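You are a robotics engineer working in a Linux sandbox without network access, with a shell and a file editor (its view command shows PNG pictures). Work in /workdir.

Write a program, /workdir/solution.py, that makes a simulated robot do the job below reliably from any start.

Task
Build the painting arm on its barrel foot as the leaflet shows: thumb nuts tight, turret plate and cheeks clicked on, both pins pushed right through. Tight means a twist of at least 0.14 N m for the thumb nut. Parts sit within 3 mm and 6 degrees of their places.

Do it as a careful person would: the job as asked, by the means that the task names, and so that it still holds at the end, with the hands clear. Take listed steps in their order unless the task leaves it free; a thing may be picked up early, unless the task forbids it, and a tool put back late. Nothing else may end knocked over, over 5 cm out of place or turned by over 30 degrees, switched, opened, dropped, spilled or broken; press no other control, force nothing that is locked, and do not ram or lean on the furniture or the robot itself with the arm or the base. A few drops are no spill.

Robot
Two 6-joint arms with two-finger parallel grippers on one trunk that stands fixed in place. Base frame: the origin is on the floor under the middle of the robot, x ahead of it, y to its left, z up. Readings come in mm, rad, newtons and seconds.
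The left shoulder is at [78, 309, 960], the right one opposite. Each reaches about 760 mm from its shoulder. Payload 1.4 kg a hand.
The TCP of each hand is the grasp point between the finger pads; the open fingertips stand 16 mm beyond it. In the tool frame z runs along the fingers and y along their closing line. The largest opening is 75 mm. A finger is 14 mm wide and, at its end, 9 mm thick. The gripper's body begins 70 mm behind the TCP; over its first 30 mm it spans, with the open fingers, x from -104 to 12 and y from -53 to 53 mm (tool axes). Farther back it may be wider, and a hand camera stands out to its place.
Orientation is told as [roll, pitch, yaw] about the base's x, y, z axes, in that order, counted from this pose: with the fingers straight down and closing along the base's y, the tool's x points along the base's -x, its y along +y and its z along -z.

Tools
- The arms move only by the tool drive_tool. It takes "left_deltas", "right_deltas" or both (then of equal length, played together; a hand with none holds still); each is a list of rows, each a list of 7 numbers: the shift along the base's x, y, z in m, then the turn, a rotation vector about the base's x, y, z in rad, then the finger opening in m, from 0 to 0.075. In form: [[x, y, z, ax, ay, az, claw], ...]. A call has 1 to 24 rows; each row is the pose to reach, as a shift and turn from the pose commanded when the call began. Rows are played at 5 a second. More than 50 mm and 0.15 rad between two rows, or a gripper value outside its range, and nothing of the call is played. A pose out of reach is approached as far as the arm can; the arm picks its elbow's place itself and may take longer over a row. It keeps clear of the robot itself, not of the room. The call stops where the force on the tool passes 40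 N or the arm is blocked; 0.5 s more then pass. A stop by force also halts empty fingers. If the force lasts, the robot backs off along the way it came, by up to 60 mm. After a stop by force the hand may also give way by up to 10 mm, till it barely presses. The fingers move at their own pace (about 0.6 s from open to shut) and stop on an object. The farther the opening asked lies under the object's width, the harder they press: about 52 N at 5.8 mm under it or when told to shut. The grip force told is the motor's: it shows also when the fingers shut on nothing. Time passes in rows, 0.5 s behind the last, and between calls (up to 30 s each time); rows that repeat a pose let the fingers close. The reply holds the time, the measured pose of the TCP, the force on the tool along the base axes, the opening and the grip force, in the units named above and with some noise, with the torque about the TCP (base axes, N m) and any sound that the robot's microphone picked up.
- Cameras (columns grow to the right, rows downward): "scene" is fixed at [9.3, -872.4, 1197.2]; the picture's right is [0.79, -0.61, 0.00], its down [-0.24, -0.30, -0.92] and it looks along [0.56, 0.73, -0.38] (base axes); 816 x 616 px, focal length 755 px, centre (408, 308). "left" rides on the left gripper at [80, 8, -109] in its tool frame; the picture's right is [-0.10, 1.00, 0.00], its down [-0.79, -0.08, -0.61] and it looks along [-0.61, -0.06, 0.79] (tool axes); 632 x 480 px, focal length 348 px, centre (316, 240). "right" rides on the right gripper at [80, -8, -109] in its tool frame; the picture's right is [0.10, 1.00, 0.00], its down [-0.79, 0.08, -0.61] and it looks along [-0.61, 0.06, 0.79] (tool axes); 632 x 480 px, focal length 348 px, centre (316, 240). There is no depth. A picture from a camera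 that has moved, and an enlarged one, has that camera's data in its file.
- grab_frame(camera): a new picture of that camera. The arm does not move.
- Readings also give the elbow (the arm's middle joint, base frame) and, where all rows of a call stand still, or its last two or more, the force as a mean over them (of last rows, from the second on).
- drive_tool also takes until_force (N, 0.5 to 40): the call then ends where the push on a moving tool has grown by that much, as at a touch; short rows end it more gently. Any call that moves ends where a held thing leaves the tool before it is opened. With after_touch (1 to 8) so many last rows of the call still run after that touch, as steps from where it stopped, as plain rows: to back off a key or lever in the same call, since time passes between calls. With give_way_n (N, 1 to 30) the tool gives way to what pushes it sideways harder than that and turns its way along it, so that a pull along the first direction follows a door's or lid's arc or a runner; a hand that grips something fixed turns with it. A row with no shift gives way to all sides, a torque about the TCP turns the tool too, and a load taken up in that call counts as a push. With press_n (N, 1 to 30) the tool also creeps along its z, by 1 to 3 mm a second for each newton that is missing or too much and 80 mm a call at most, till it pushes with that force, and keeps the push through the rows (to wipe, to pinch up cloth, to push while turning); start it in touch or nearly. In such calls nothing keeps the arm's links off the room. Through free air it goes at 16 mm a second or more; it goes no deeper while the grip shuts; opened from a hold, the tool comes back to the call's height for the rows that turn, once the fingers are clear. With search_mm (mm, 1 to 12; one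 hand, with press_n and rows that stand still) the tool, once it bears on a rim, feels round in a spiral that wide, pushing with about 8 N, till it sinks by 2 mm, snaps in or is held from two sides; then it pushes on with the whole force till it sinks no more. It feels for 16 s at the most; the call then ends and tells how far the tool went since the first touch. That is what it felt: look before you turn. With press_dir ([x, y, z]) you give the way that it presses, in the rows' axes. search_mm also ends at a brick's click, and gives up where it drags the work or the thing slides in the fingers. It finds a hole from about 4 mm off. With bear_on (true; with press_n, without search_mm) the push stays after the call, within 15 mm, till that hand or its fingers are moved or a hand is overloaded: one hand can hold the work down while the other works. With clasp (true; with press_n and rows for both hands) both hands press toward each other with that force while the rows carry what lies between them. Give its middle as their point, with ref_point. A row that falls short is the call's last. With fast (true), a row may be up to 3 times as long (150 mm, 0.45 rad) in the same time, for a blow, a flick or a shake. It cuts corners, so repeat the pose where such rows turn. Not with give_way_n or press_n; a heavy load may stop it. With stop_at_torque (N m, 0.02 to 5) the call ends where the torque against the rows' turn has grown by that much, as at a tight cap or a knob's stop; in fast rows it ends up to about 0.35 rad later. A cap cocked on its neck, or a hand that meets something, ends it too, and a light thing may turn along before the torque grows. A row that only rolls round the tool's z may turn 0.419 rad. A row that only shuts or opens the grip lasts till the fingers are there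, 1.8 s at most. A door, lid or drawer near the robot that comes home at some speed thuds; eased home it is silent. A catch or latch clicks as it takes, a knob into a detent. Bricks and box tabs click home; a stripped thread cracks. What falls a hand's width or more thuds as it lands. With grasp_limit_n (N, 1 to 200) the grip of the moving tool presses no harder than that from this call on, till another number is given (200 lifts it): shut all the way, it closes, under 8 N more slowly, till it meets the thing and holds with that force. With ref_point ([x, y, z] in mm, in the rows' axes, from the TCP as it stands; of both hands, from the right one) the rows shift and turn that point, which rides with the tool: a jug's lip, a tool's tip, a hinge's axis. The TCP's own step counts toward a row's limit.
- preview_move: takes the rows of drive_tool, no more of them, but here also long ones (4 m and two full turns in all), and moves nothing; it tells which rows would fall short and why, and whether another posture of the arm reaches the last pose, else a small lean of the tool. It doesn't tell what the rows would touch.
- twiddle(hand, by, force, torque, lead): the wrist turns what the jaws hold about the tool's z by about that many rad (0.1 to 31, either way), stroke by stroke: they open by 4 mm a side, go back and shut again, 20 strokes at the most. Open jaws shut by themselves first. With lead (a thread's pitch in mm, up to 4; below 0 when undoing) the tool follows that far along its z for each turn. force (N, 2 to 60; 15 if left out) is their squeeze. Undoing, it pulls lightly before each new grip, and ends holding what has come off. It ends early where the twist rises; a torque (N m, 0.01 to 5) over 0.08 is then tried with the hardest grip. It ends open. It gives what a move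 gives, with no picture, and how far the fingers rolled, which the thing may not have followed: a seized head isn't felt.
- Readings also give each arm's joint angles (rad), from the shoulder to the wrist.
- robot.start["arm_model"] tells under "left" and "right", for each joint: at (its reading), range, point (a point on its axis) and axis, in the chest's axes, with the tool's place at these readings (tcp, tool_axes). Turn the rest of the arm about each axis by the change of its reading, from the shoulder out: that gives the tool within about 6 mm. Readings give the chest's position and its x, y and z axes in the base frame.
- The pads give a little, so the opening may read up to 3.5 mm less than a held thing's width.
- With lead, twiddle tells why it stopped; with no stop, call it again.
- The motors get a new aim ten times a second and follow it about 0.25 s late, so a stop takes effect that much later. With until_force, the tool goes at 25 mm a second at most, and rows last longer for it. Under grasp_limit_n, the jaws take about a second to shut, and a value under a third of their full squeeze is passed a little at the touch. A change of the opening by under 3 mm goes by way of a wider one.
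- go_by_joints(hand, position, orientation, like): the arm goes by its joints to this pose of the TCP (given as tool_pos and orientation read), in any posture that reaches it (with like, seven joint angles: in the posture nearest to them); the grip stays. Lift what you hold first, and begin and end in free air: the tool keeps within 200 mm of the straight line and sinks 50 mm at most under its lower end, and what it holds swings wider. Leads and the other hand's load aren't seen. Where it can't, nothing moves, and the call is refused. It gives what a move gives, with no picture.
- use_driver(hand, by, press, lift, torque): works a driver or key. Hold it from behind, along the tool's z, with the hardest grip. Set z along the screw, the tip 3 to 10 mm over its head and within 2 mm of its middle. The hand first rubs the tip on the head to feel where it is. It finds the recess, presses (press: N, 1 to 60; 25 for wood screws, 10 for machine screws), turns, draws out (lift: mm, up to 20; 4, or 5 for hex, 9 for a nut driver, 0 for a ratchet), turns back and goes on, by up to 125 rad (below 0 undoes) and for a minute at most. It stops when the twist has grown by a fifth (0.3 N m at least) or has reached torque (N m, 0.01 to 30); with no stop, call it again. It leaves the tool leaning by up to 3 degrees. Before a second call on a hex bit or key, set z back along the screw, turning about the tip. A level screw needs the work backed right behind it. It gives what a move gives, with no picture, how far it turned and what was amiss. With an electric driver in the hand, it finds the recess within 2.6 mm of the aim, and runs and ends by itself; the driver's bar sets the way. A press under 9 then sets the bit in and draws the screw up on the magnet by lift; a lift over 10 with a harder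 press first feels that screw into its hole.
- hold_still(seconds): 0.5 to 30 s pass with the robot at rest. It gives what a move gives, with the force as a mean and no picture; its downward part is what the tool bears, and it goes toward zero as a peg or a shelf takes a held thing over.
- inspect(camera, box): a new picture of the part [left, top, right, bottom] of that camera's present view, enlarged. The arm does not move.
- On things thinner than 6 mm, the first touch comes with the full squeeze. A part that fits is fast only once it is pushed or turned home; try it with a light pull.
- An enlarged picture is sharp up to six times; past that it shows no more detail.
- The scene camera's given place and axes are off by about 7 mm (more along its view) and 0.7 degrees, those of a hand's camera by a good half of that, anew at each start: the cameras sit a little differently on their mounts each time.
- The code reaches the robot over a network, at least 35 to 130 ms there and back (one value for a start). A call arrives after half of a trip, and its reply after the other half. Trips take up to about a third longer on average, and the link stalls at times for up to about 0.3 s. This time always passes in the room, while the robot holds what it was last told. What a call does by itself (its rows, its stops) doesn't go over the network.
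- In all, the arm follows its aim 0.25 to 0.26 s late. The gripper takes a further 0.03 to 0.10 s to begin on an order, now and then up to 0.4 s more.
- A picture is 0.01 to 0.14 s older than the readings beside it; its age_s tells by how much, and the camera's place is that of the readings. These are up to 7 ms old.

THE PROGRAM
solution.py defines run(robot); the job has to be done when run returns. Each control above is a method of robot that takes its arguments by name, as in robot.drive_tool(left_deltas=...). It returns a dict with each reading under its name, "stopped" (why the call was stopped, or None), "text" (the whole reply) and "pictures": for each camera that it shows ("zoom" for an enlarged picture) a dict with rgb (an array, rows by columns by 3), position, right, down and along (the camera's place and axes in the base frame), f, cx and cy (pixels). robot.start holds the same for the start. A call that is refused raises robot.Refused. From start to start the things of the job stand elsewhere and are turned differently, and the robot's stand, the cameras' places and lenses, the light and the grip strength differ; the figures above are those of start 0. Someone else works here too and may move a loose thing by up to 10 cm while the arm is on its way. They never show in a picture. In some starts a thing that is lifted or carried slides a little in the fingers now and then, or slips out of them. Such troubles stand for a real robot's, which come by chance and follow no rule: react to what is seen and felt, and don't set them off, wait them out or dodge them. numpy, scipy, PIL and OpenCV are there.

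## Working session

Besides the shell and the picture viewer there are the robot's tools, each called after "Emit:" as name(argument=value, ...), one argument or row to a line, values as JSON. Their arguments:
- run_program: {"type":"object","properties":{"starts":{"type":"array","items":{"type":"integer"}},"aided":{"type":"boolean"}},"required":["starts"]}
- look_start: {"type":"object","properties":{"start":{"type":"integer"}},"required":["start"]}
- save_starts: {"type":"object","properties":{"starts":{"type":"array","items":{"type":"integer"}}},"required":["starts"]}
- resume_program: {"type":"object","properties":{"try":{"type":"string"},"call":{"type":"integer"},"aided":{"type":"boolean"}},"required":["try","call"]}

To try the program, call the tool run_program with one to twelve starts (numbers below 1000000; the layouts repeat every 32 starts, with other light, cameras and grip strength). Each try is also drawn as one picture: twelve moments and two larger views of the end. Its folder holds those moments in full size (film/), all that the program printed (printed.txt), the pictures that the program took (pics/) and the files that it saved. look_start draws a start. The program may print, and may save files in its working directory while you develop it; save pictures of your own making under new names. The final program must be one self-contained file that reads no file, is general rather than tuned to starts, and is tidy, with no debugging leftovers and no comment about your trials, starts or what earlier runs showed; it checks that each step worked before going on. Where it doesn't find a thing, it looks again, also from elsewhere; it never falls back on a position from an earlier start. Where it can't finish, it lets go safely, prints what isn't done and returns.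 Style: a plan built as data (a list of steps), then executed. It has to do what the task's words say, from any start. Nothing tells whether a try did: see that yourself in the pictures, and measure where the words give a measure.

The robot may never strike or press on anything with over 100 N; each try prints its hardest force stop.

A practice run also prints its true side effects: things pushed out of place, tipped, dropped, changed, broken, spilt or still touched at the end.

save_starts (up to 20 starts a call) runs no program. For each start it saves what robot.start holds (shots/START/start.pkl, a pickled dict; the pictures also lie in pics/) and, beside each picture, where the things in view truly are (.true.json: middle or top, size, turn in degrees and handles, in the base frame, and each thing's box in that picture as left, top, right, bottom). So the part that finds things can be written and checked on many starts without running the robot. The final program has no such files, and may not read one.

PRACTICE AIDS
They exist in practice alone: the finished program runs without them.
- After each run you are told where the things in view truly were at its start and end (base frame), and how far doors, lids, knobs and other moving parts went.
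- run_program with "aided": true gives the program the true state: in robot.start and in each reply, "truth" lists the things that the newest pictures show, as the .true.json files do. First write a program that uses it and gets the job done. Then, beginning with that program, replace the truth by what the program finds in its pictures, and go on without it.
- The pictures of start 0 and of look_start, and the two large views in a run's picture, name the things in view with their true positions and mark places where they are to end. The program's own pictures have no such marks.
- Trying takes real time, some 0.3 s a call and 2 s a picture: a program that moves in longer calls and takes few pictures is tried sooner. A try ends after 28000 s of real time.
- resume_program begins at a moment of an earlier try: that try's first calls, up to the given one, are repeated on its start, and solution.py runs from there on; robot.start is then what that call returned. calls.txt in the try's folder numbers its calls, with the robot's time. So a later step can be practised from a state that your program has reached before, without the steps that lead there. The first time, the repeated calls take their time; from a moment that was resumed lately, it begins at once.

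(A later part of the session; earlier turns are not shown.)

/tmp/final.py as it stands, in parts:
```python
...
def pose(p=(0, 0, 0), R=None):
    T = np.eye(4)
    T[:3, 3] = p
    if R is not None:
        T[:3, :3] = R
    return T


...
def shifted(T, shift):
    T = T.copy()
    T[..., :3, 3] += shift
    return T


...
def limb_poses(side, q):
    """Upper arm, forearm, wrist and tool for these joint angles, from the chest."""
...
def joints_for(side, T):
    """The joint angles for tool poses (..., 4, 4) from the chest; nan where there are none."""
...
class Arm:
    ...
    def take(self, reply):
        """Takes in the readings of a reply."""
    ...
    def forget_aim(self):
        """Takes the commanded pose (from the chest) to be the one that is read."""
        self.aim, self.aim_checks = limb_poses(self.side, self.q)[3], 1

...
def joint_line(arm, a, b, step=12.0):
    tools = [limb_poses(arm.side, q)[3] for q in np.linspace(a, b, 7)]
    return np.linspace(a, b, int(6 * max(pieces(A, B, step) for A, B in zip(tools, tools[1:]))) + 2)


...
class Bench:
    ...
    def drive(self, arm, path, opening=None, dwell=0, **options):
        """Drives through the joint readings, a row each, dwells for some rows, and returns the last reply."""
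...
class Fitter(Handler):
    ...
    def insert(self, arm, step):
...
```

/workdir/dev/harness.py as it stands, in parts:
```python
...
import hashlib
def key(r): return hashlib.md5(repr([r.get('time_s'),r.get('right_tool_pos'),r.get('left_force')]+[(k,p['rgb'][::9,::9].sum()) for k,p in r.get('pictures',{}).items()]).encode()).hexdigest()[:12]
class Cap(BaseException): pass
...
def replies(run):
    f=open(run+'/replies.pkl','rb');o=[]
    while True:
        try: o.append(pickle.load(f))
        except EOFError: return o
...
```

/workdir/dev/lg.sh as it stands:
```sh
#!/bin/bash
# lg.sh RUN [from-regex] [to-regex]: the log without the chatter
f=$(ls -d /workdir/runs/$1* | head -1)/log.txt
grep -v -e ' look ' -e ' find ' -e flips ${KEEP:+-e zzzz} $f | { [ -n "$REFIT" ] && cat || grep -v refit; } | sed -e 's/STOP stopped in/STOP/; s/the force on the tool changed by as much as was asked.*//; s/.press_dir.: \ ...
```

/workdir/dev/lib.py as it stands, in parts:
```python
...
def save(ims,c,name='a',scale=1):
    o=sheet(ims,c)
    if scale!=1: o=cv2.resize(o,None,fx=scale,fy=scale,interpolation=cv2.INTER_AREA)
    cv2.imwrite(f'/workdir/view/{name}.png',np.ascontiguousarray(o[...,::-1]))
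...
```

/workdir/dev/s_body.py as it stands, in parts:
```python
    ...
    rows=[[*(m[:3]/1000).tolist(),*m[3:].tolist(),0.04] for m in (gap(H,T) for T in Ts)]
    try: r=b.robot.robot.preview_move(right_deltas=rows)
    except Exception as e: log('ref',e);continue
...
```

```bash
cd /workdir && dev/lg.sh 022_start13 'PLACED shoulder' '^1561' | grep -v -e 'at grasp' -e closed -e lifted | cut -c1-190; ls runs/022_start13/ov | grep -e ^14[3-5]
```

```text
995 PLACED shoulder pin [0.0 -0.2 -0.2|-0.9 -0.3 -0.1]
995 CHECKPOINT forearm cpu 237
995 plan put down right 5.61 20.00 20.00 [-119.5 233.9 16.7|0.0 0.0 150.0] [125.6 -255.3 25.4|-33.7 156.4 11.2]
1018 put down [-1.1 1.7 0.6|0.1 -0.0 0.0] [0.9 2.2 3.9]
1025 plan fit left 1.37 8.00 8.00 None [-100.7 264.9 22.8|-76.3 132.1 20.3]
1035 LOST FOREARM [-119.0 233.3 16.7|-0.3 -0.1 150.0]
1035 TROUBLE forearm the part is not where it should be
1051 FOUND FOREARM [-128.3 136.8 16.7|-0.8 0.1 145.4]
1051 plan fit left 1.40 8.00 8.00 None [-107.7 166.8 22.8|-70.9 134.5 18.3]
1075 MISS [-2.4 -2.7 -42.9|0.4 -1.3 0.2] [-3.2 2.1 -2.0]
1081 MISS [0.1 -2.9 -31.4|-0.0 -0.6 -0.1] [3.7 -1.9 0.6]
1087 MISS [-1.4 0.9 -37.6|0.3 0.1 0.3] [-2.7 2.1 -1.9]
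1093 MISS [1.3 -1.5 -32.9|-0.5 0.2 -0.2] [3.7 -2.1 0.7]
1099 MISS [-0.4 -0.2 -37.4|0.9 0.3 0.1] [-3.2 2.0 -1.7]
1100   >  {'until_force': 8} STOP row 21 (left hand): 
1100 pushed [1.2 -0.9 -4.4|-0.4 -0.1 0.1] [-4.6 3.2 -2.6]
1101   >  {'until_force': 8} STOP row 2 (left hand): 
1101 pushed [0.6 -1.2 -5.1|-0.2 -0.0 -0.3] [-2.7 1.9 -2.1]
1106 MISS [0.3 0.2 -5.5|-0.5 -0.6 -0.2] [0.5 -0.0 1.5]
1113 MISS [3.7 -3.4 -32.7|-2.4 -0.9 -0.4] [4.0 -2.4 0.7]
1119 MISS [1.5 0.2 -33.6|-0.4 -0.4 -0.1] [0.1 -0.4 -1.2]
1125 MISS [0.7 -0.4 -34.8|-0.3 0.1 0.0] [0.9 -0.9 -0.4]
1126   >  {'until_force': 8} STOP row 10 (left hand): 
1126 pushed [-0.9 0.1 -33.1|0.5 0.5 -0.1] [-4.5 2.4 -3.0]
1127   >  {'until_force': 8} STOP row 4 (left hand): 
1127 pushed [-0.2 1.2 -32.9|0.3 0.1 -0.0] [-1.4 1.3 -0.5]
1132 MISS [-1.1 0.7 -32.7|1.6 0.2 -0.0] [-1.2 0.7 -0.8]
1133   >  {'press_n': 4, , 'search_mm': 7} STOP row 10 (left hand): it sank and bears again, or is held from two sides; the commanded pose is now the measured one 
1133 felt 1 [1.1 -5.0 -5.6|0.5 -0.6 0.2] [0.1 0.3 4.7]
1134   >  {'until_force': 8} STOP row 3 (left hand): 
1134 pushed [2.0 -2.6 -4.3|-0.0 -0.4 0.0] [-4.1 2.4 -1.4]
1139 MISS [0.1 -0.6 -3.6|1.3 0.2 0.1] [-3.9 2.6 -1.7]
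1146 MISS [-0.5 -1.0 -34.9|0.5 -0.4 -0.2] [0.7 0.3 0.4]
1152 MISS [0.9 -1.4 -31.2|-0.6 -0.6 -0.2] [3.5 -1.9 0.3]
1158 MISS [-0.2 -0.5 -34.1|-0.4 -0.4 -0.1] [-0.6 0.2 -1.6]
1159 pushed [0.8 -1.6 0.3|-0.2 -0.1 -0.2] [-1.2 1.0 2.8]
1166 LET GO [0.0 0.1 -0.2|-0.9 -0.6 -0.0] False
1166 PLACED forearm [0.0 0.1 -0.2|-0.9 -0.6 -0.0]
1166 CHECKPOINT elbow pin cpu 273
1166 plan fit right 3.16 14 14 None [-141.6 -190.0 27.7|0.0 160.0 0.0]
1187 MISS [46.4 0.4 -2.3|2.1 0.1 0.3] [-0.3 0.2 0.7]
1193 MISS [35.6 2.4 0.2|0.5 -0.2 0.3] [0.7 0.6 1.0]
1199 MISS [35.7 2.5 2.1|0.9 0.0 0.3] [1.4 1.5 0.1]
1205 MISS [36.3 0.0 1.4|-0.2 -0.3 0.2] [0.2 0.2 -0.5]
1209 MISS [36.2 0.1 1.1|0.4 -0.2 0.3] [0.4 0.3 -0.8]
1210 pushed [17.5 -1.1 -1.0|-0.1 -0.4 -0.2] [-2.9 -3.4 -2.3]
1213 MISS [23.1 -0.4 -1.0|-0.7 1.7 -0.7] [-2.9 -3.4 -2.3]
1218 MISS [32.1 -0.3 -2.9|-0.1 -1.3 0.1] [-2.6 -2.6 -0.8]
1224 MISS [33.9 1.5 2.4|0.1 -0.8 0.4] [2.7 2.5 0.6]
1230 MISS [36.2 1.2 0.5|0.7 -0.3 0.3] [2.4 2.4 0.5]
1236 MISS [36.2 1.0 0.6|0.2 -0.0 0.2] [2.0 2.4 0.6]
1237 pushed [21.8 -0.4 1.2|0.1 -1.5 0.1] [-5.3 -2.6 -1.1]
1240 MISS [28.2 -2.8 -1.9|-0.9 2.1 -1.0] [-5.3 -2.6 -1.1]
1247 MISS [30.8 -1.3 -0.6|0.3 -2.3 0.3] [-2.6 -2.7 -1.6]
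1251 MISS [33.1 2.0 2.5|0.5 -0.9 0.5] [2.8 3.2 0.7]
1257 MISS [35.5 0.5 0.2|-0.3 -0.3 0.3] [2.0 1.8 -0.0]
1258 pushed [19.0 -0.7 -0.2|-0.4 -1.0 0.2] [-3.4 -3.7 -3.2]
1261 MISS [25.3 -0.6 -1.6|-1.6 1.9 0.2] [-3.4 -3.7 -3.2]
1268 MISS [33.0 0.2 -1.2|0.1 -3.7 0.6] [-2.1 -2.2 -3.0]
1272 MISS [35.1 1.4 1.2|0.1 0.3 0.6] [2.2 2.5 0.7]
1276 MISS [34.9 0.1 -2.5|-0.5 0.6 0.2] [-1.8 -1.8 -0.7]
1282 MISS [35.0 0.2 -2.6|-0.3 0.4 0.2] [-1.9 -2.3 -0.9]
1283 pushed [12.8 0.2 0.6|-0.3 0.1 0.3] [-4.1 -3.8 -2.2]
1290 LET GO [13.9 -0.3 -0.4|-1.7 1.5 -0.1] False
1290 poke right 13.94 [-33.7 0.0 -1.0|0.0 110.0 0.0]
1300 poked [-6.1 0.2 -0.1|0.1 -0.1 0.1] [-1.8 -1.4 0.6]
1306 PLACED elbow pin [-0.1 -0.3 0.1|-1.6 -0.3 -0.4]
1306 CHECKPOINT wrist block cpu 299
1306 plan fit right 1.68 32 32 None [-31.7 -131.4 21.6|-71.7 123.8 26.0]
1331 MISS [-0.7 0.7 -32.1|-1.6 -0.1 -0.6] [-0.2 -0.4 0.6]
1337 MISS [0.7 -0.8 -25.2|0.0 0.1 -0.5] [-0.1 -0.2 0.4]
1343 MISS [1.2 -0.7 -23.9|0.1 -0.3 -0.3] [0.8 0.5 0.5]
1349 MISS [0.4 -0.9 -24.1|0.0 -0.1 -0.2] [-0.1 -0.2 0.5]
1355 MISS [-0.1 -1.1 -23.4|0.1 -0.2 -0.2] [-2.7 -0.9 -1.0]
1356 pushed [-2.2 -0.5 0.4|-0.5 0.5 0.1] [0.9 -0.1 3.3]
1363 LET GO [0.1 0.3 2.5|-1.1 0.1 -0.3] False
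1363 PLACED wrist block [0.1 0.3 2.5|-1.1 0.1 -0.3]
1363 CHECKPOINT wrist servo cpu 308
1363 plan fit right 2.90 31.60 31.60 None [37.3 -338.8 28.8|-11.6 148.5 3.0]
1387 MISS [-0.5 2.3 -26.3|0.4 -0.3 -0.2] [0.4 -0.2 0.8]
1393 MISS [-0.5 2.0 -13.3|0.3 -0.3 -0.3] [3.2 1.0 1.0]
1399 MISS [-0.6 0.3 -14.9|0.1 0.1 0.1] [2.2 0.6 0.2]
1400 pushed [0.9 -0.2 -1.7|0.1 0.0 0.0] [0.1 -0.7 -0.9]
1407 LET GO [0.4 0.0 -0.1|-0.5 0.1 0.2] False
1407 PLACED wrist servo [0.4 0.0 -0.1|-0.5 0.1 0.2]
1407 CHECKPOINT brush cpu 315
1407 plan fit right 1.21 13 13 None [-83.5 -310.0 91.1|0.0 150.0 0.0]
1430 MISS [1.5 0.0 -79.3|0.4 -1.0 -0.4] [2.6 1.6 1.4]
1436 MISS [1.2 1.4 -70.9|0.6 -0.6 0.0] [2.5 1.5 1.4]
1442 MISS [0.5 1.1 -71.8|0.4 -0.1 0.6] [1.7 0.8 0.5]
1448 MISS [0.1 -0.5 -72.6|0.1 0.0 0.7] [2.3 1.5 1.4]
1449   >  {'until_force': 8} STOP row 17 (right hand): 
1449 pushed [-7.8 5.8 -58.4|0.4 2.3 0.7] [-1.4 -0.8 3.8]
1450   >  {'until_force': 8} STOP row 5 (right hand): 
1450 pushed [-9.8 9.2 -55.3|1.4 2.3 0.8] [-1.7 -1.0 -0.5]
1451 pushed [3.6 -1.7 -0.1|-0.3 -0.8 -0.3] [1.0 0.2 0.6]
1458 LOST BRUSH [0.0 -80.1 191.6|3.7 -0.5 0.4]
1458 TROUBLE brush the part is not where it should be
1561 TROUBLE brush a part is not to be found
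1430_sight_0.jpg
1430_sight_1.jpg
1430_sight_2.jpg
1436_sight_0.jpg
1436_sight_1.jpg
1436_sight_2.jpg
1442_sight_0.jpg
1442_sight_1.jpg
1442_sight_2.jpg
1448_sight_0.jpg
1448_sight_1.jpg
1448_sight_2.jpg
1458_examine_0.jpg
1458_examine_1.jpg
1458_examine_2.jpg
```

```bash
cd /workdir && python - <<'E'
import sys;sys.path.insert(0,'dev')
from lib import *
d='runs/022_start13/ov/'
save([cv2.resize(cv2.imread(d+f)[...,::-1],(640,480)) for f in ('1448_sight_0.jpg','1448_sight_1.jpg','1458_examine_0.jpg','1458_examine_1.jpg')],2)
E
for s in 0 2 7; do dev/lg.sh 022_start$s 'CHECKPOINT brush' 'END' | grep -v -e 'at grasp' -e closed -e lifted -e CHECKP | cut -c1-150; done
```

```text
1577 plan fit right 1.23 13 13 None [-83.4 -310.9 91.1|-19.6 148.9 5.3]
1599 MISS [1.7 -0.2 -79.0|-0.7 0.5 0.6] [4.6 1.1 1.8]
1603 MISS [-1.3 0.4 -74.4|-0.0 0.1 1.5] [-3.0 -0.5 -1.5]
1609 MISS [-0.6 1.5 -68.6|0.9 -0.8 7.3] [2.1 0.2 0.6]
1615 MISS [-1.2 -1.7 -73.4|-0.2 0.2 5.2] [0.5 0.1 0.7]
1621 MISS [-1.9 -0.4 -73.7|-0.4 0.4 3.8] [-3.7 -0.4 -2.0]
1623 pushed [1.2 1.1 -0.5|0.2 -0.6 -0.3] [3.7 0.5 1.4]
1628 LET GO [-1.1 -0.5 0.5|-0.1 0.5 -0.9] False
1628 PLACED brush [-1.1 -0.5 0.5|-0.1 0.5 -0.9]
1638 WORK shoulder pin [3.3 -1.2 -0.9|-1.1 1.0 -0.9]
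1638 WORK elbow pin [-0.3 0.5 -1.0|-1.9 1.3 0.7]
1638 WORK wrist block [-2.0 -0.1 1.2|-0.6 -0.4 -0.3]
1638 WORK wrist servo [0.3 0.3 -0.0|-0.3 -0.3 0.5]
1638 WORK brush [-0.3 0.1 0.2|0.2 0.0 1.8]
1638 poke right 3.35 [-33.7 0.0 -1.0|0.0 110.0 0.0]
1647 poked [-5.9 -0.5 -1.1|-0.1 0.2 0.1] [-7.8 -1.5 3.4]
1653 PLACED shoulder pin [-0.5 -1.0 0.2|-1.1 0.1 -0.7]
1663 WORK shoulder pin [0.2 -0.2 -1.5|-0.6 1.9 0.2]
1663 WORK elbow pin [0.0 0.1 -0.9|-1.2 1.0 0.0]
1663 WORK wrist block [-1.7 -0.2 0.9|-0.5 -0.4 -0.2]
1663 WORK wrist servo [0.4 0.3 0.0|-0.3 -0.4 0.5]
1663 WORK brush [-0.3 0.1 0.2|0.2 0.5 -6.6]
1663 DONE
1663 END cpu 461.16
1401 plan fit right 1.21 13 13 None [-83.4 -309.1 91.1|19.6 148.9 -5.3]
1423 MISS [-0.7 -1.2 -79.2|0.5 1.5 0.3] [2.4 1.8 1.2]
1429 MISS [-0.8 1.5 -73.4|0.3 0.5 1.4] [0.1 0.4 0.8]
1433 MISS [-1.6 0.6 -71.5|0.3 0.0 1.5] [0.9 0.4 0.7]
1439 MISS [-0.5 -0.0 -72.0|0.0 0.0 2.8] [-1.2 -0.3 -1.2]
1440   >  {'until_force': 8} STOP row 14 (right hand): 
1440 pushed [-4.8 3.4 -61.6|0.4 1.3 0.2] [-1.5 -0.4 2.4]
1441   >  {'until_force': 8} STOP row 5 (right hand): 
1441 pushed [-6.6 5.4 -58.8|0.8 1.4 0.3] [-0.9 -0.6 4.2]
1442   >  {'until_force': 8} STOP row 5 (right hand): 
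1442 pushed [-7.5 5.7 -56.2|1.0 1.8 0.1] [-1.5 -0.6 -1.1]
1445 MISS [-1.7 5.5 -57.4|2.1 2.3 5.1] [-1.5 -0.6 -1.1]
1450 MISS [0.7 0.9 -69.0|-1.3 -0.4 -6.1] [-0.0 0.1 -0.3]
1456 MISS [-0.2 1.1 -72.2|-0.2 0.2 -2.2] [-2.1 -1.6 -1.4]
1462 MISS [0.3 0.1 -72.6|-0.2 -0.2 -3.0] [-2.5 -1.3 -1.6]
1463   >  {'until_force': 8} STOP row 15 (right hand): 
1463 pushed [-0.4 6.2 -59.8|1.2 0.6 0.4] [-1.5 -0.8 3.4]
1464   >  {'until_force': 8} STOP row 5 (right hand): 
1464 pushed [-1.6 7.6 -57.9|1.3 0.9 0.2] [-2.8 -1.4 4.6]
1465 pushed [1.2 0.2 2.5|0.3 -0.4 -0.0] [2.1 1.0 4.1]
1472 LET GO [-0.1 0.2 0.3|-0.1 0.5 -2.3] False
1472 PLACED brush [-0.1 0.2 0.3|-0.1 0.5 -2.3]
1482 WORK shoulder pin [0.2 0.4 -0.5|-0.5 0.4 0.6]
1482 WORK elbow pin [0.3 -0.3 -2.0|-2.2 2.2 -0.9]
1482 WORK wrist block [-0.3 -0.6 -0.1|-0.1 -1.2 -0.4]
1482 WORK wrist servo [0.4 0.5 0.1|0.4 -0.5 0.2]
1482 WORK brush [0.4 0.7 0.2|0.2 0.1 -1.0]
1482 DONE
1482 END cpu 335.50
1661 plan fit right 1.20 13 13 None [-83.5 -310.0 91.1|0.0 150.0 0.0]
1685 MISS [0.6 -1.4 -78.5|-0.0 -0.3 -0.1] [3.3 1.7 1.6]
1691 MISS [1.8 -0.7 -71.3|0.1 -0.4 1.4] [3.2 1.8 1.7]
1697 MISS [-0.4 1.0 -71.7|0.1 -0.2 2.3] [1.8 1.2 0.8]
1703 MISS [-0.5 0.3 -72.3|0.1 -0.1 4.9] [3.0 1.7 1.5]
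1705 pushed [0.2 1.2 -1.5|0.3 -0.2 0.2] [2.0 0.2 0.9]
1712 LET GO [-0.3 0.2 -0.3|-0.1 0.2 -0.2] False
1712 PLACED brush [-0.3 0.2 -0.3|-0.1 0.2 -0.2]
1724 WORK shoulder pin [0.7 -0.1 -0.3|0.9 0.0 0.3]
1724 WORK elbow pin [0.1 -1.3 -0.8|-0.1 0.7 -2.4]
1724 WORK wrist block [-0.7 -0.0 0.2|-0.2 -1.0 -0.0]
1724 WORK wrist servo [0.4 0.7 0.2|0.6 -0.6 0.2]
1724 WORK brush [-0.0 0.3 -0.3|0.1 -0.0 -0.3]
1724 DONE
1724 END cpu 442.63
```

View /workdir/view/a.png

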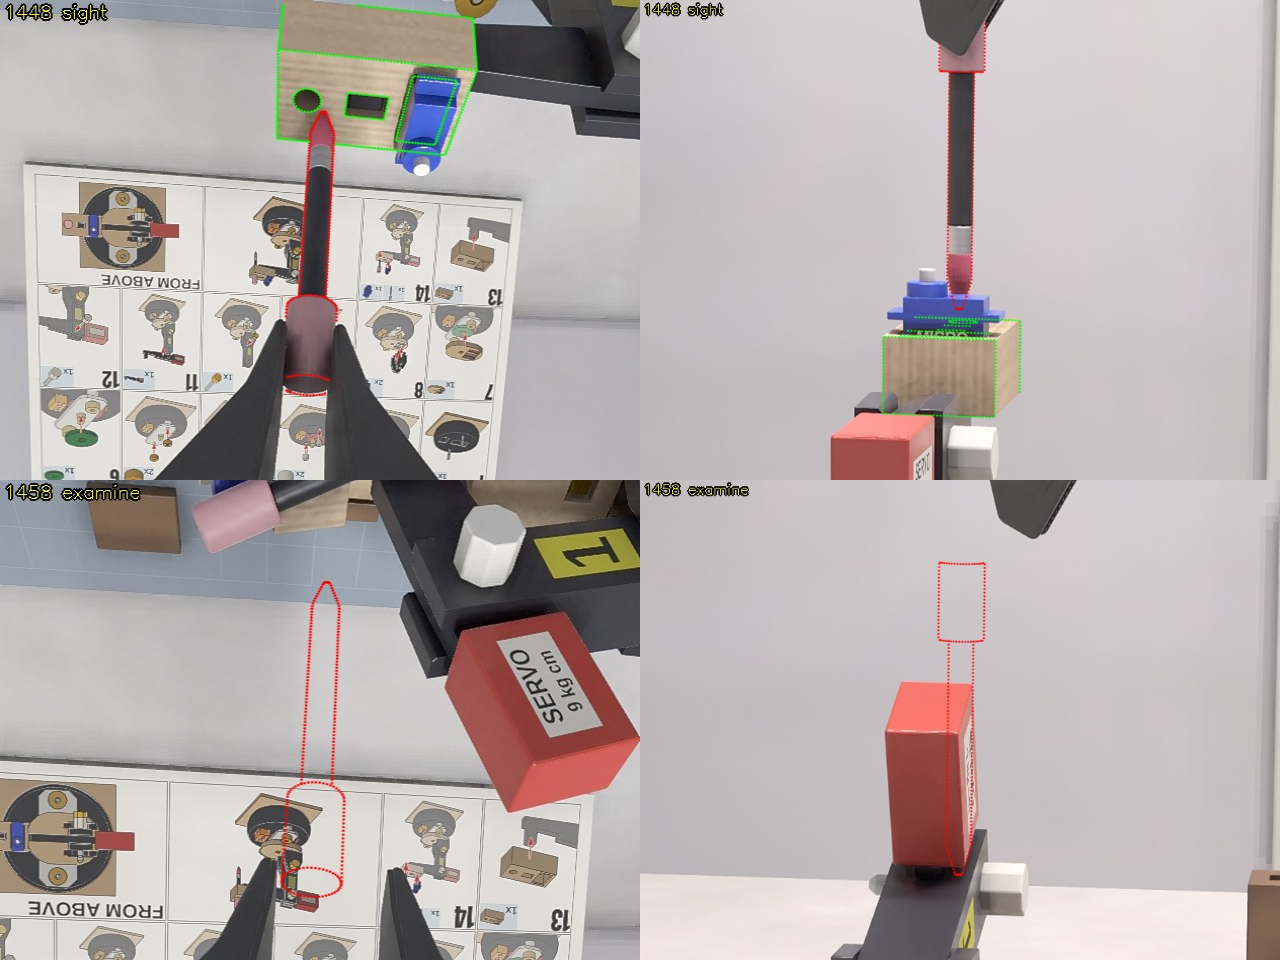

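```bash
cd /workdir && cat > /tmp/t.py <<'E'
import sys;sys.path.insert(0,'dev')
from harness import *
for run,ns in (('022_start13',(1443,1449,1450,1451)),('022_start2',(1434,1440,1441,1442,1457,1463,1464,1465)),('022_start7',(1698,1704,1705))):
  R={x[0]:x for x in replies('runs/'+run)}
  for n in ns:
    _,name,k,r=R[n]
    rows=k.get('right_deltas',[[0]*7])
    print(run[4:],n,name[:5],len(rows),(np.array(rows[-1][:3])*1000).round(),r['time_s'],np.delete(r['right_joint angles'],2),r['right_tool_pos'],r['right_orientation'],r['right_force'],r['right_wrist_torque'],r['right_width'],(r['stopped'] or '')[11:18],r.get('heard',''))
print(R[1704][3]['text'][-300:])
R={x[0]:x for x in replies('runs/022_start13')};print(R[1449][3]['stopped'])
E
python /tmp/t.py | cut -c1-300
```

```text
start13 1443 drive 3 [0. 0. 0.] 1794.2 [0.53 0.41 1.15 1.08 1.79 0.49] [458.2, -85.4, 1039.4] [0.072, -0.551, -0.038] [4.1, 1.3, 1.3] [-0.03, 0.04, -0.01] 11.5  
start13 1449 drive 24 [ -0.   0. -56.] 1800.6 [0.52 0.36 1.28 0.95 1.81 0.47] [462.2, -91.3, 1025.3] [0.068, -0.592, -0.038] [-1.4, -0.8, 3.8] [-0.04, 0.05, -0.01] 11.5 row 17  
start13 1450 drive 17 [ -4.   6. -57.] 1802.4 [0.52 0.37 1.28 0.95 1.83 0.47] [464.1, -93.4, 1022.8] [0.046, -0.593, -0.026] [-1.7, -1.0, -0.5] [-0.07, -0.03, -0.01] 11.5 row 5 ( pop
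start13 1451 drive 16 [ -6.   8. -54.] 1806.5 [0.53 0.37 1.48 0.79 1.77 0.48] [455.2, -83.9, 966.7] [0.08, -0.536, -0.024] [1.0, 0.2, 0.6] [-0.07, 0.03, 0.01] 11.5  
start2 1434 drive 3 [-1.  0.  0.] 1772.8 [0.44 0.37 1.2  1.14 1.86 0.62] [458.1, -137.3, 1034.5] [0.044, -0.518, -0.255] [-2.2, -1.1, -0.9] [0.02, -0.03, -0.03] 11.5  
start2 1440 drive 24 [ -0.  -0. -59.] 1778.4 [0.43 0.34 1.29 1.04 1.85 0.56] [461.0, -140.2, 1024.1] [0.04, -0.539, -0.208] [-1.5, -0.4, 2.4] [-0.03, 0.02, 0.04] 11.5 row 14  
start2 1441 drive 18 [ -3.   3. -61.] 1780.1 [0.43 0.34 1.3  1.03 1.85 0.56] [461.9, -141.3, 1021.3] [0.035, -0.543, -0.206] [-0.9, -0.6, 4.2] [-0.02, 0.08, 0.0] 11.6 row 5 ( 
start2 1442 drive 17 [ -5.   5. -58.] 1781.8 [0.43 0.33 1.32 1.01 1.86 0.56] [462.5, -141.4, 1018.3] [0.031, -0.55, -0.202] [-1.5, -0.6, -1.1] [0.01, -0.02, 0.01] 11.5 row 5 ( 
start2 1457 drive 3 [-0.  1. -1.] 1791.6 [0.44 0.4  1.14 1.17 1.85 0.62] [461.9, -135.7, 1035.5] [0.036, -0.506, -0.255] [-2.1, -1.5, -1.7] [0.03, 0.0, 0.04] 11.5  
start2 1463 drive 24 [ -0.   1. -56.] 1797.4 [0.45 0.39 1.22 1.13 1.91 0.68] [461.5, -140.2, 1023.1] [0.016, -0.527, -0.305] [-1.5, -0.8, 3.4] [-0.02, 0.08, -0.03] 11.5 row 15  
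start2 1464 drive 17 [  0.   5. -59.] 1799.1 [0.45 0.38 1.24 1.11 1.91 0.67] [461.9, -141.0, 1021.3] [0.017, -0.533, -0.302] [-2.8, -1.4, 4.6] [-0.03, 0.13, 0.0] 11.6 row 5 ( 
start2 1465 drive 17 [ -0.   6. -57.] 1803.1 [0.45 0.38 1.47 0.89 1.89 0.68] [461.7, -135.2, 960.6] [0.028, -0.506, -0.305] [2.1, 1.0, 4.1] [0.11, 0.05, 0.04] 11.5  
start7 1698 drive 3 [-0.  0. -0.] 2327.3 [0.39 0.5  1.01 1.08 1.75 0.31] [507.5, -134.4, 1040.3] [0.014, -0.576, 0.028] [2.7, 1.5, 1.8] [0.01, 0.03, -0.03] 10.8  
start7 1704 drive 24 [  0.   0. -56.] 2335.4 [0.38 0.45 1.32 0.82 1.71 0.23] [506.7, -134.6, 984.1] [0.008, -0.571, 0.113] [2.2, 2.4, 0.8] [-0.03, 0.01, 0.01] 10.8  
start7 1705 drive 5 [ -0.   0. -15.] 2337.0 [0.38 0.45 1.38 0.76 1.71 0.23] [507.1, -134.4, 969.4] [0.008, -0.573, 0.111] [2.0, 0.2, 0.9] [-0.02, 0.04, -0.02] 10.8  
: 10.8
right_finger_force: 57.2
right_joint angles: [0.38, 0.447, 0.0, 1.316, 0.824, 1.707, 0.227]
right_elbow: [186.3, -251.0, 1195.3]
right joints allow a turn about the tool's z of: [1.745, -2.269]
chest position: [-0.1, -0.1, 960.0]
chest axes: [[1.0, 0.0, 0.0], [0.0, 1.0, 0.0], [0.0, 0.0, 1.0]]
stopped in row 17 (right hand): the force on the tool changed by as much as was asked; the commanded pose now lies on the row's line, as far along as the tool got
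```

```bash
cd /workdir && cat > dev/s_rep.py <<'E'
start=b.robot.start;chest=pose(start["chest position"]);rng=np.random.default_rng(0)
arm=Arm('right',chest,pose());arm.errors[:]=0;arm.take(start);arm.forget_aim();b.arms=[arm]
def err(): return gap(arm.aim,limb_poses(arm.side,arm.q)[3])
for name,T0,way in (('A',pose((460,-130,1050),rot(vec(0,150,0)*DEG)),-EZ),('B',pose((520,-100,930),rz(.4)@rot(vec(0,165,0)*DEG)),-EZ),('C',pose((400,-40,930),rot(vec(0,145,0)*DEG)),EX)):
    J=lambda T:joints_for(1,inv(chest)@T)
    b.drive(arm,joint_line(arm,arm.q,J(T0),30)[1:],13,2)
    sg=np.sign(J(shifted(T0,5*way))-J(T0)+1e-9);log(name,J(shifted(T0,10*way))*100-J(T0)*100)
    for how in ('plain','line10','line20','j.015','j.03'):
        E=[];F=[]
        for k in range(7):
            T=shifted(T0,rng.uniform(-1.5,1.5,3));q=J(T)
            if how=='plain': path=[q]
            elif how[0]=='l': d=float(how[4:]);path=[J(shifted(T,-s*d*way)) for s in (.5,1,1,.75,.5,.3,.15,0)]
            else: d=float(how[1:]);path=[q-s*d*sg for s in (.5,1,1,.75,.5,.3,.15,0)]
            b.drive(arm,path,13,2);E.append(err())
            if how!='plain' or k%2:
                b.drive(arm,[J(shifted(T,s*way)) for s in np.arange(1,7.)],13,2);F.append(err()-E[-1])
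                if how=='plain': b.drive(arm,[q],13,2)
        E=np.array(E)[1:];F=np.array(F)[1:];log(name,how,'mean',E.mean(0),'sd',E.std(0),'then',F.mean(0),'sd',F.std(0))
E
echo '{"script":"s_rep.py"}' > dev/mode.json
```

```text
(no output)
```

Emit:
run_program(
  starts=[2,13],
  aided=true,
)

```text
start 2: the program ran to its end; ended at 206 s after 98 calls; force stops 0; side effects: none; picture: runs/023_start2/film.png
truly, at the start (base frame, mm): base servo middle [266.0, 68.0, 770.0], turned 90.0 degrees; battery middle [319.0, 263.0, 776.0], turned 131.0 degrees; spacer middle [263.0, -84.0, 746.0], turned -24.0 degrees; spacer middle [552.0, 27.0, 758.0], turned -170.0 degrees; bridge plate middle [425.0, 70.0, 762.0], turned -90.0 degrees; bearing ring middle [430.0, 150.0, 763.0], turned -90.0 degrees; upper link middle [540.0, -375.0, 809.0], turned -90.0 degrees; forearm middle [621.0, -53.0, 764.0], turned 37.0 degrees; shoulder pin middle [346.0, -185.0, 767.0], turned -90.0 degrees; elbow pin middle [340.0, -245.0, 767.0], turned -90.0 degrees; wrist block middle [599.0, -176.0, 759.0], turned 39.0 degrees; wrist servo middle [345.0, -441.0, 755.0], turned 87.0 degrees; pink wrist brush middle [380.0, -365.0, 799.0], turned -90.0 degrees; thumb nut middle [380.0, 185.0, 758.0], turned -90.0 degrees; thumb nut middle [408.0, 313.0, 746.0], turned 102.0 degrees; turret plate middle [530.0, 132.0, 765.0], turned -90.0 degrees
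truly, at the end (base frame, mm): base servo middle [266.0, 68.0, 770.0], turned 90.0 degrees; battery middle [319.0, 263.0, 776.0], turned 131.0 degrees; spacer middle [263.0, -84.0, 746.0], turned -24.0 degrees; spacer middle [552.0, 27.0, 758.0], turned -170.0 degrees; bridge plate middle [425.0, 70.0, 762.0], turned -90.0 degrees; bearing ring middle [430.0, 150.0, 763.0], turned -90.0 degrees; upper link middle [540.0, -375.0, 809.0], turned -90.0 degrees; forearm middle [621.0, -53.0, 764.0], turned 37.0 degrees; shoulder pin middle [346.0, -185.0, 767.0], turned -90.0 degrees; elbow pin middle [340.0, -245.0, 767.0], turned -90.0 degrees; wrist block middle [599.0, -176.0, 759.0], turned 39.0 degrees; wrist servo middle [345.0, -441.0, 755.0], turned 87.0 degrees; pink wrist brush middle [380.0, -365.0, 799.0], turned -90.0 degrees; thumb nut middle [380.0, 185.0, 758.0], turned -90.0 degrees; thumb nut middle [408.0, 313.0, 746.0], turned 102.0 degrees; turret plate middle [530.0, 132.0, 765.0], turned -90.0 degrees
"the move would leave the arm's reach")
lib.Trouble: the move would leave the arm's reach

start 13: the program ran to its end; ended at 209 s after 98 calls; force stops 0; side effects: none; picture: runs/023_start13/film.png
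truly, at the start (base frame, mm): base servo middle [307.0, 57.0, 782.0], turned -167.0 degrees; battery middle [334.0, -26.0, 776.0], turned -179.0 degrees; spacer middle [331.0, 179.0, 758.0], turned -153.0 degrees; spacer middle [527.0, 337.0, 746.0], turned -4.0 degrees; bridge plate middle [425.0, 120.0, 762.0], turned -90.0 degrees; bearing ring middle [430.0, 200.0, 763.0], turned -90.0 degrees; upper link middle [540.0, -325.0, 809.0], turned -90.0 degrees; forearm middle [627.0, -240.0, 764.0], turned 26.0 degrees; shoulder pin middle [346.0, -135.0, 767.0], turned -90.0 degrees; elbow pin middle [340.0, -195.0, 767.0], turned -90.0 degrees; wrist block middle [590.0, -32.0, 760.0], turned -174.0 degrees; wrist servo middle [504.0, -343.0, 767.0], turned -172.0 degrees; pink wrist brush middle [380.0, -315.0, 799.0], turned -90.0 degrees; thumb nut middle [377.0, 198.0, 758.0], turned -151.0 degrees; thumb nut middle [360.0, 385.0, 746.0], turned -69.0 degrees; turret plate middle [530.0, 182.0, 765.0], turned -90.0 degrees
truly, at the end (base frame, mm): base servo middle [307.0, 57.0, 782.0], turned -167.0 degrees; battery middle [334.0, -26.0, 776.0], turned -179.0 degrees; spacer middle [331.0, 179.0, 758.0], turned -153.0 degrees; spacer middle [527.0, 337.0, 746.0], turned -4.0 degrees; bridge plate middle [425.0, 120.0, 762.0], turned -90.0 degrees; bearing ring middle [430.0, 200.0, 763.0], turned -90.0 degrees; upper link middle [540.0, -325.0, 809.0], turned -90.0 degrees; forearm middle [627.0, -240.0, 764.0], turned 26.0 degrees; shoulder pin middle [346.0, -135.0, 767.0], turned -90.0 degrees; elbow pin middle [340.0, -195.0, 767.0], turned -90.0 degrees; wrist block middle [590.0, -32.0, 760.0], turned -174.0 degrees; wrist servo middle [504.0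, -343.0, 767.0], turned -172.0 degrees; pink wrist brush middle [380.0, -315.0, 799.0], turned -90.0 degrees; thumb nut middle [377.0, 198.0, 758.0], turned -151.0 degrees; thumb nut middle [360.0, 385.0, 746.0], turned -69.0 degrees; turret plate middle [530.0, 182.0, 765.0], turned -90.0 degrees
"the move would leave the arm's reach")
lib.Trouble: the move would leave the arm's reach
```

```bash
cd /workdir; cat runs/023_start2/log.txt runs/023_start13/log.txt | cut -c1-200
```

```text
0 /workdir/runs/023_start2
1 A [0.0 -1.4 6.0|-268.2 0.0 0.0]
14 A plain mean [-0.4 0.9 -0.2|0.3 0.1 0.0] sd [0.9 0.3 0.6|0.1 0.1 0.1] then [0.2 -0.3 -0.4|-0.2 0.2 -0.1] sd [1.1 0.5 0.5|0.0 0.0 0.0]
28 A line10 mean [-0.7 0.4 -1.1|-0.1 0.4 0.0] sd [0.4 0.5 0.4|0.0 0.1 0.1] then [-0.3 -0.2 0.6|0.0 -0.0 -0.0] sd [0.7 0.6 0.8|0.0 0.1 0.1]
42 A line20 mean [-1.1 -0.0 -1.2|-0.1 0.4 0.0] sd [0.7 0.3 0.3|0.0 0.0 0.1] then [0.5 -0.1 0.7|0.0 -0.1 -0.0] sd [0.6 0.3 0.7|0.0 0.1 0.1]
56 A j.015 mean [-0.3 -0.3 -1.2|-0.1 0.4 0.3] sd [0.4 0.4 0.5|0.1 0.1 0.1] then [-0.3 0.3 0.3|-0.0 0.1 -0.0] sd [0.4 0.6 0.6|0.1 0.1 0.1]
70 A j.03 mean [-0.2 0.5 -0.6|-0.1 0.4 0.3] sd [0.4 0.3 0.7|0.1 0.1 0.1] then [-0.7 -0.4 -0.1|-0.0 0.1 -0.1] sd [0.4 0.2 0.6|0.1 0.1 0.1]
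71 B [0.0 -2.3 8.4|-349.5 0.0 0.0]
84 B plain mean [0.2 -1.0 -0.2|-0.3 0.1 -0.0] sd [0.5 0.4 1.5|0.1 0.2 0.1] then [-1.5 -0.5 -2.0|-0.2 0.6 0.0] sd [0.0 0.2 0.3|0.1 0.1 0.0]
98 B line10 mean [-0.5 -1.0 -1.4|-0.3 0.4 0.0] sd [0.3 0.5 0.6|0.0 0.0 0.1] then [0.1 0.6 0.4|0.0 -0.0 0.1] sd [0.6 0.6 0.8|0.0 0.1 0.1]
98 Traceback (most recent call last):
  File "solution.py", line 7, in run
    if mode.get('script'): exec(open('/workdir/dev/'+mode['script']).read(),{**globals(),'b':b,'mode':mode})
                           ~~~~^^^^^^^^^^^^^^^^^^^^^^^^^^^^^^^^^^^^^^^^^^^^^^^^^^^^^^^^^^^^^^^^^^^^^^^^^^^^^
  File "<string>", line 15, in <module>
  File "/workdir/src/60_bench.py", line 57, in drive
    raise Trouble("the move would leave the arm's reach")
lib.Trouble: the move would leave the arm's reach

98 END cpu 2.40
0 /workdir/runs/023_start13
1 A [0.0 -1.4 6.0|-268.4 0.0 0.0]
14 A plain mean [0.4 0.7 -0.1|0.2 0.0 0.0] sd [0.8 0.5 0.8|0.1 0.1 0.1] then [-1.5 -0.2 -1.6|-0.2 0.5 0.1] sd [0.2 0.6 1.6|0.0 0.0 0.1]
28 A line10 mean [-0.4 0.2 -0.5|-0.1 0.4 -0.0] sd [0.2 0.4 0.4|0.0 0.1 0.1] then [-0.2 -0.2 0.0|0.0 -0.0 -0.0] sd [0.6 0.3 0.7|0.0 0.1 0.1]
42 A line20 mean [-0.7 -0.3 -0.8|-0.1 0.5 -0.0] sd [0.4 0.5 0.5|0.0 0.1 0.2] then [-0.2 0.2 -0.3|-0.0 0.0 0.0] sd [0.3 0.3 0.8|0.0 0.1 0.0]
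56 A j.015 mean [-0.4 -0.3 -0.6|-0.1 0.4 0.3] sd [0.4 0.6 0.5|0.1 0.1 0.1] then [-0.5 0.4 -0.2|-0.1 0.1 0.0] sd [0.5 0.9 0.7|0.1 0.1 0.1]
70 A j.03 mean [-0.8 -0.3 -0.9|-0.1 0.4 0.3] sd [0.5 0.4 0.5|0.1 0.1 0.1] then [-0.1 0.0 0.1|-0.0 0.1 -0.1] sd [0.8 0.3 0.4|0.0 0.1 0.1]
71 B [0.0 -2.4 8.5|-352.3 0.0 0.0]
84 B plain mean [-0.1 -0.7 0.1|-0.2 -0.0 -0.2] sd [0.7 0.5 1.3|0.1 0.3 0.0] then [-2.1 -0.4 -2.2|-0.3 0.7 0.1] sd [0.0 0.5 0.9|0.0 0.1 0.1]
98 B line10 mean [-0.6 -0.6 -1.2|-0.4 0.2 0.0] sd [0.5 0.4 0.4|0.0 0.1 0.1] then [-0.0 0.2 0.0|-0.0 0.1 0.0] sd [0.7 0.6 0.8|0.1 0.1 0.1]
98 Traceback (most recent call last):
  File "solution.py", line 7, in run
    if mode.get('script'): exec(open('/workdir/dev/'+mode['script']).read(),{**globals(),'b':b,'mode':mode})
                           ~~~~^^^^^^^^^^^^^^^^^^^^^^^^^^^^^^^^^^^^^^^^^^^^^^^^^^^^^^^^^^^^^^^^^^^^^^^^^^^^^
  File "<string>", line 15, in <module>
  File "/workdir/src/60_bench.py", line 57, in drive
    raise Trouble("the move would leave the arm's reach")
lib.Trouble: the move would leave the arm's reach

98 END cpu 2.10
```

```bash
cd /workdir && cat > dev/tab.py <<'E'
"""Per step: calls / pushes / pokes."""
import sys,glob,re
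runs=[r for a in sys.argv[1:] for r in sorted(glob.glob('runs/'+a+'*'))];T={}
for r in runs:
    step=None
    for l in open(r+'/log.txt'):
        w=l.split()
        if len(w)<2 or not w[0].isdigit(): continue
        if step: e[0]=int(w[0])-n0
        if w[1]=='CHECKPOINT': step=' '.join(w[2:-2]);n0=int(w[0]);e=T.setdefault(step,{}).setdefault(r,[0,0,0,0])
        elif step: e[1]+=w[1]=='pushed';e[2]+=w[1]=='poked';e[3]+=w[1]=='TROUBLE'
print(' '*12+''.join('%-10s'%r[5:].replace('_start',':') for r in runs))
for s,d in T.items(): print('%-12s'%s[:11]+''.join('%-10s'%('%d/%d'%tuple(d[r][:2])+'p'*d[r][2]+'!'*min(d[r][3],3) if r in d else '') for r in runs))
E
python dev/tab.py 021 022_start0 022_start2 022_start7 022_start1 022_start3; for r in 021_start1/ 021_start9 022_start0 022_start2 022_start7; do echo $r; dev/lg.sh ${r%/} 'CHECKPOINT elbow' 'PLACED' | grep -e pushed -e poked -e 'LET GO' -e felt | cut -c1-100; done
```

```text
            021:1     021:13    021:15    021:9     022:0     022:2     022:7     022:12    022:13    022:3     
battery     52/1      33/1      55/1      30/1      65/1      29/1      35/1      50/2      36/1      75/1      
base servo  50/1      44/1      50/1      38/1      75/1      47/1      77/1      78/1      36/1      56/1      
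far spacer  78/5      74/3      39/1      41/2      39/1      39/1      41/1      223/7!!   61/3      44/3      
near spacer 59/5      53/3      39/1      37/2      66/4      51/1      40/1      74/3      45/1      51/2      
bridge plat 51/2      36/1      44/1      39/1      47/1      32/2      65/3      76/4      34/1      74/3      
far thumb n 182/1     189/1     162/1     160/1     190/1     198/3     180/1     234/1     182/1     235/1     
near thumb  159/1     182/1     169/1     168/1     179/2     186/1     231/3!    212/3     166/1     178/1     
bearing rin 49/2      33/1      34/1      36/2      41/2      57/1      40/1      29/1      42/3      51/1      
turret plat 38/2      51/1      41/1      29/1      82/1!     48/1      51/1      158/0!!!  57/1      159/0!!!  
far cheek   34/1      38/2      38/2      48/4      86/3      43/2      55/1                41/2                
near cheek  61/2      50/1      68/4      36/1      44/2      59/2      44/1                49/2                
upper link  38/1      50/1      58/1      52/1      54/1      51/1      53/1                43/1                
shoulder pi 105/1ppp  96/1p     115/1p!   76/1p     15/2ppp   166/5p!!! 94/3p               117/1pp             
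forearm     702/1!!!  18/0!!!   46/1      39/1      70/1      88/1      193/6!              171/6!              
elbow pin   335/9pppp!!!          249/8pppp!107/4p    65/1p     136/1p!!! 71/1p               140/4p              
wrist block 45/1                84/2!     86/2!     74/1      67/1      51/1                57/1                
wrist servo 655/8pppppppppppppppppppppppp!!!          695/8pppppppppppppppppppppppp!!!624/8pppppppppppppppppppppppp!!!132/1!    47/1      37/1                44/1                
prepare                                             123/0     0/0       246/0!!!  0/0       33/0      93/0      
brush                                               51/1      71/6      51/1                394/3!!!            
inspect                                             10/0      10/0      12/0                                    
021_start1/
1890 pushed [30.6 -0.9 6.1|-0.2 -5.0 0.5] [1.2 -0.6 0.7]
1896 felt 0 [32.7 -0.9 1.7|-0.2 -1.3 -0.0] [0.7 -1.4 0.9]
1897 pushed [34.3 -2.4 4.4|-0.4 -3.3 0.5] [1.0 -1.1 1.1]
1920 pushed [31.9 -1.2 4.6|-0.5 -3.7 0.4] [1.7 -0.9 0.4]
1926 felt 1 [33.2 -0.0 10.8|-1.6 -8.7 0.8] [-6.6 1.5 -0.0]
1973 pushed [30.2 -1.6 4.7|-0.3 -4.0 0.5] [2.0 -1.3 1.3]
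1977 felt 0 [32.4 -1.1 0.9|0.1 -0.7 0.1] [1.2 -1.9 0.8]
1978 pushed [34.0 -2.3 2.6|-0.3 -2.9 0.3] [1.9 -1.1 0.6]
2001 pushed [30.5 -1.5 6.1|-0.6 -4.1 0.5] [2.4 -1.1 0.9]
2007 felt 1 [33.4 0.2 10.8|-2.3 -9.3 1.0] [-6.8 1.6 0.0]
2056 pushed [30.4 -2.7 4.9|-0.4 -3.8 0.3] [2.0 -1.2 0.4]
2062 felt 0 [30.9 -1.3 -1.5|-0.1 -0.4 -0.2] [0.8 -1.5 1.9]
2063 pushed [10.1 -2.2 -1.7|-0.0 0.2 -0.6] [-3.1 1.7 -2.8]
2068 LET GO [15.8 -2.5 -1.2|-1.3 2.5 0.4] False
2075 poked [-6.1 0.1 -0.9|-0.3 0.3 -0.1] [-7.4 0.2 2.3]
2088 poked [-6.2 -0.8 0.7|-0.4 -0.1 -0.1] [-7.8 2.6 2.7]
2101 poked [-7.5 0.1 -0.7|-0.2 0.1 -0.3] [-7.3 1.8 2.5]
2156 pushed [3.7 0.9 0.5|0.2 0.0 0.2] [-1.5 -2.4 0.7]
2163 LET GO [5.4 -1.5 -0.6|3.3 0.4 0.6] False
2174 poked [-6.0 -0.0 0.4|0.2 -0.1 -0.2] [0.7 -0.5 0.5]
021_start9
943 pushed [25.9 0.1 0.4|-0.0 -2.6 -0.7] [0.4 2.3 2.8]
944 pushed [26.0 0.2 0.6|-0.1 -1.8 -0.5] [0.7 1.5 2.8]
948 felt 0 [29.2 -0.3 -0.3|-0.0 0.4 -0.4] [-3.8 -2.2 0.7]
949 pushed [25.2 1.4 1.4|0.0 -3.2 -0.4] [-8.7 -1.4 4.8]
968 pushed [14.3 1.3 0.1|-0.1 -0.2 0.2] [-2.9 -1.6 -0.4]
973 LET GO [15.4 0.2 -0.2|-1.0 1.5 -0.2] False
983 poked [-6.7 -1.7 1.0|-0.2 0.2 -0.5] [-1.7 1.0 1.0]
022_start0
1350 pushed [3.9 0.4 1.0|-0.0 0.1 0.2] [-3.4 -2.0 -1.4]
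1355 LET GO [4.0 0.5 0.8|-0.0 -1.0 1.0] False
1365 poked [-5.2 0.7 -0.2|-0.3 0.1 0.2] [-2.5 -1.1 -1.3]
022_start2
1265 pushed [6.1 2.2 0.8|0.1 -0.6 0.0] [-2.5 -1.7 -0.6]
1272 LET GO [9.0 0.5 0.9|1.0 -0.5 0.4] False
1281 poked [-5.1 1.0 1.0|0.0 -0.1 0.2] [-2.5 -2.5 0.2]
022_start7
1550 pushed [4.4 1.5 -0.3|0.2 0.3 0.3] [-2.7 -2.1 -1.1]
1557 LET GO [6.0 0.6 0.0|-0.4 0.1 0.7] False
1567 poked [-5.8 0.4 0.2|0.3 0.4 0.2] [-2.5 -1.7 0.9]
```

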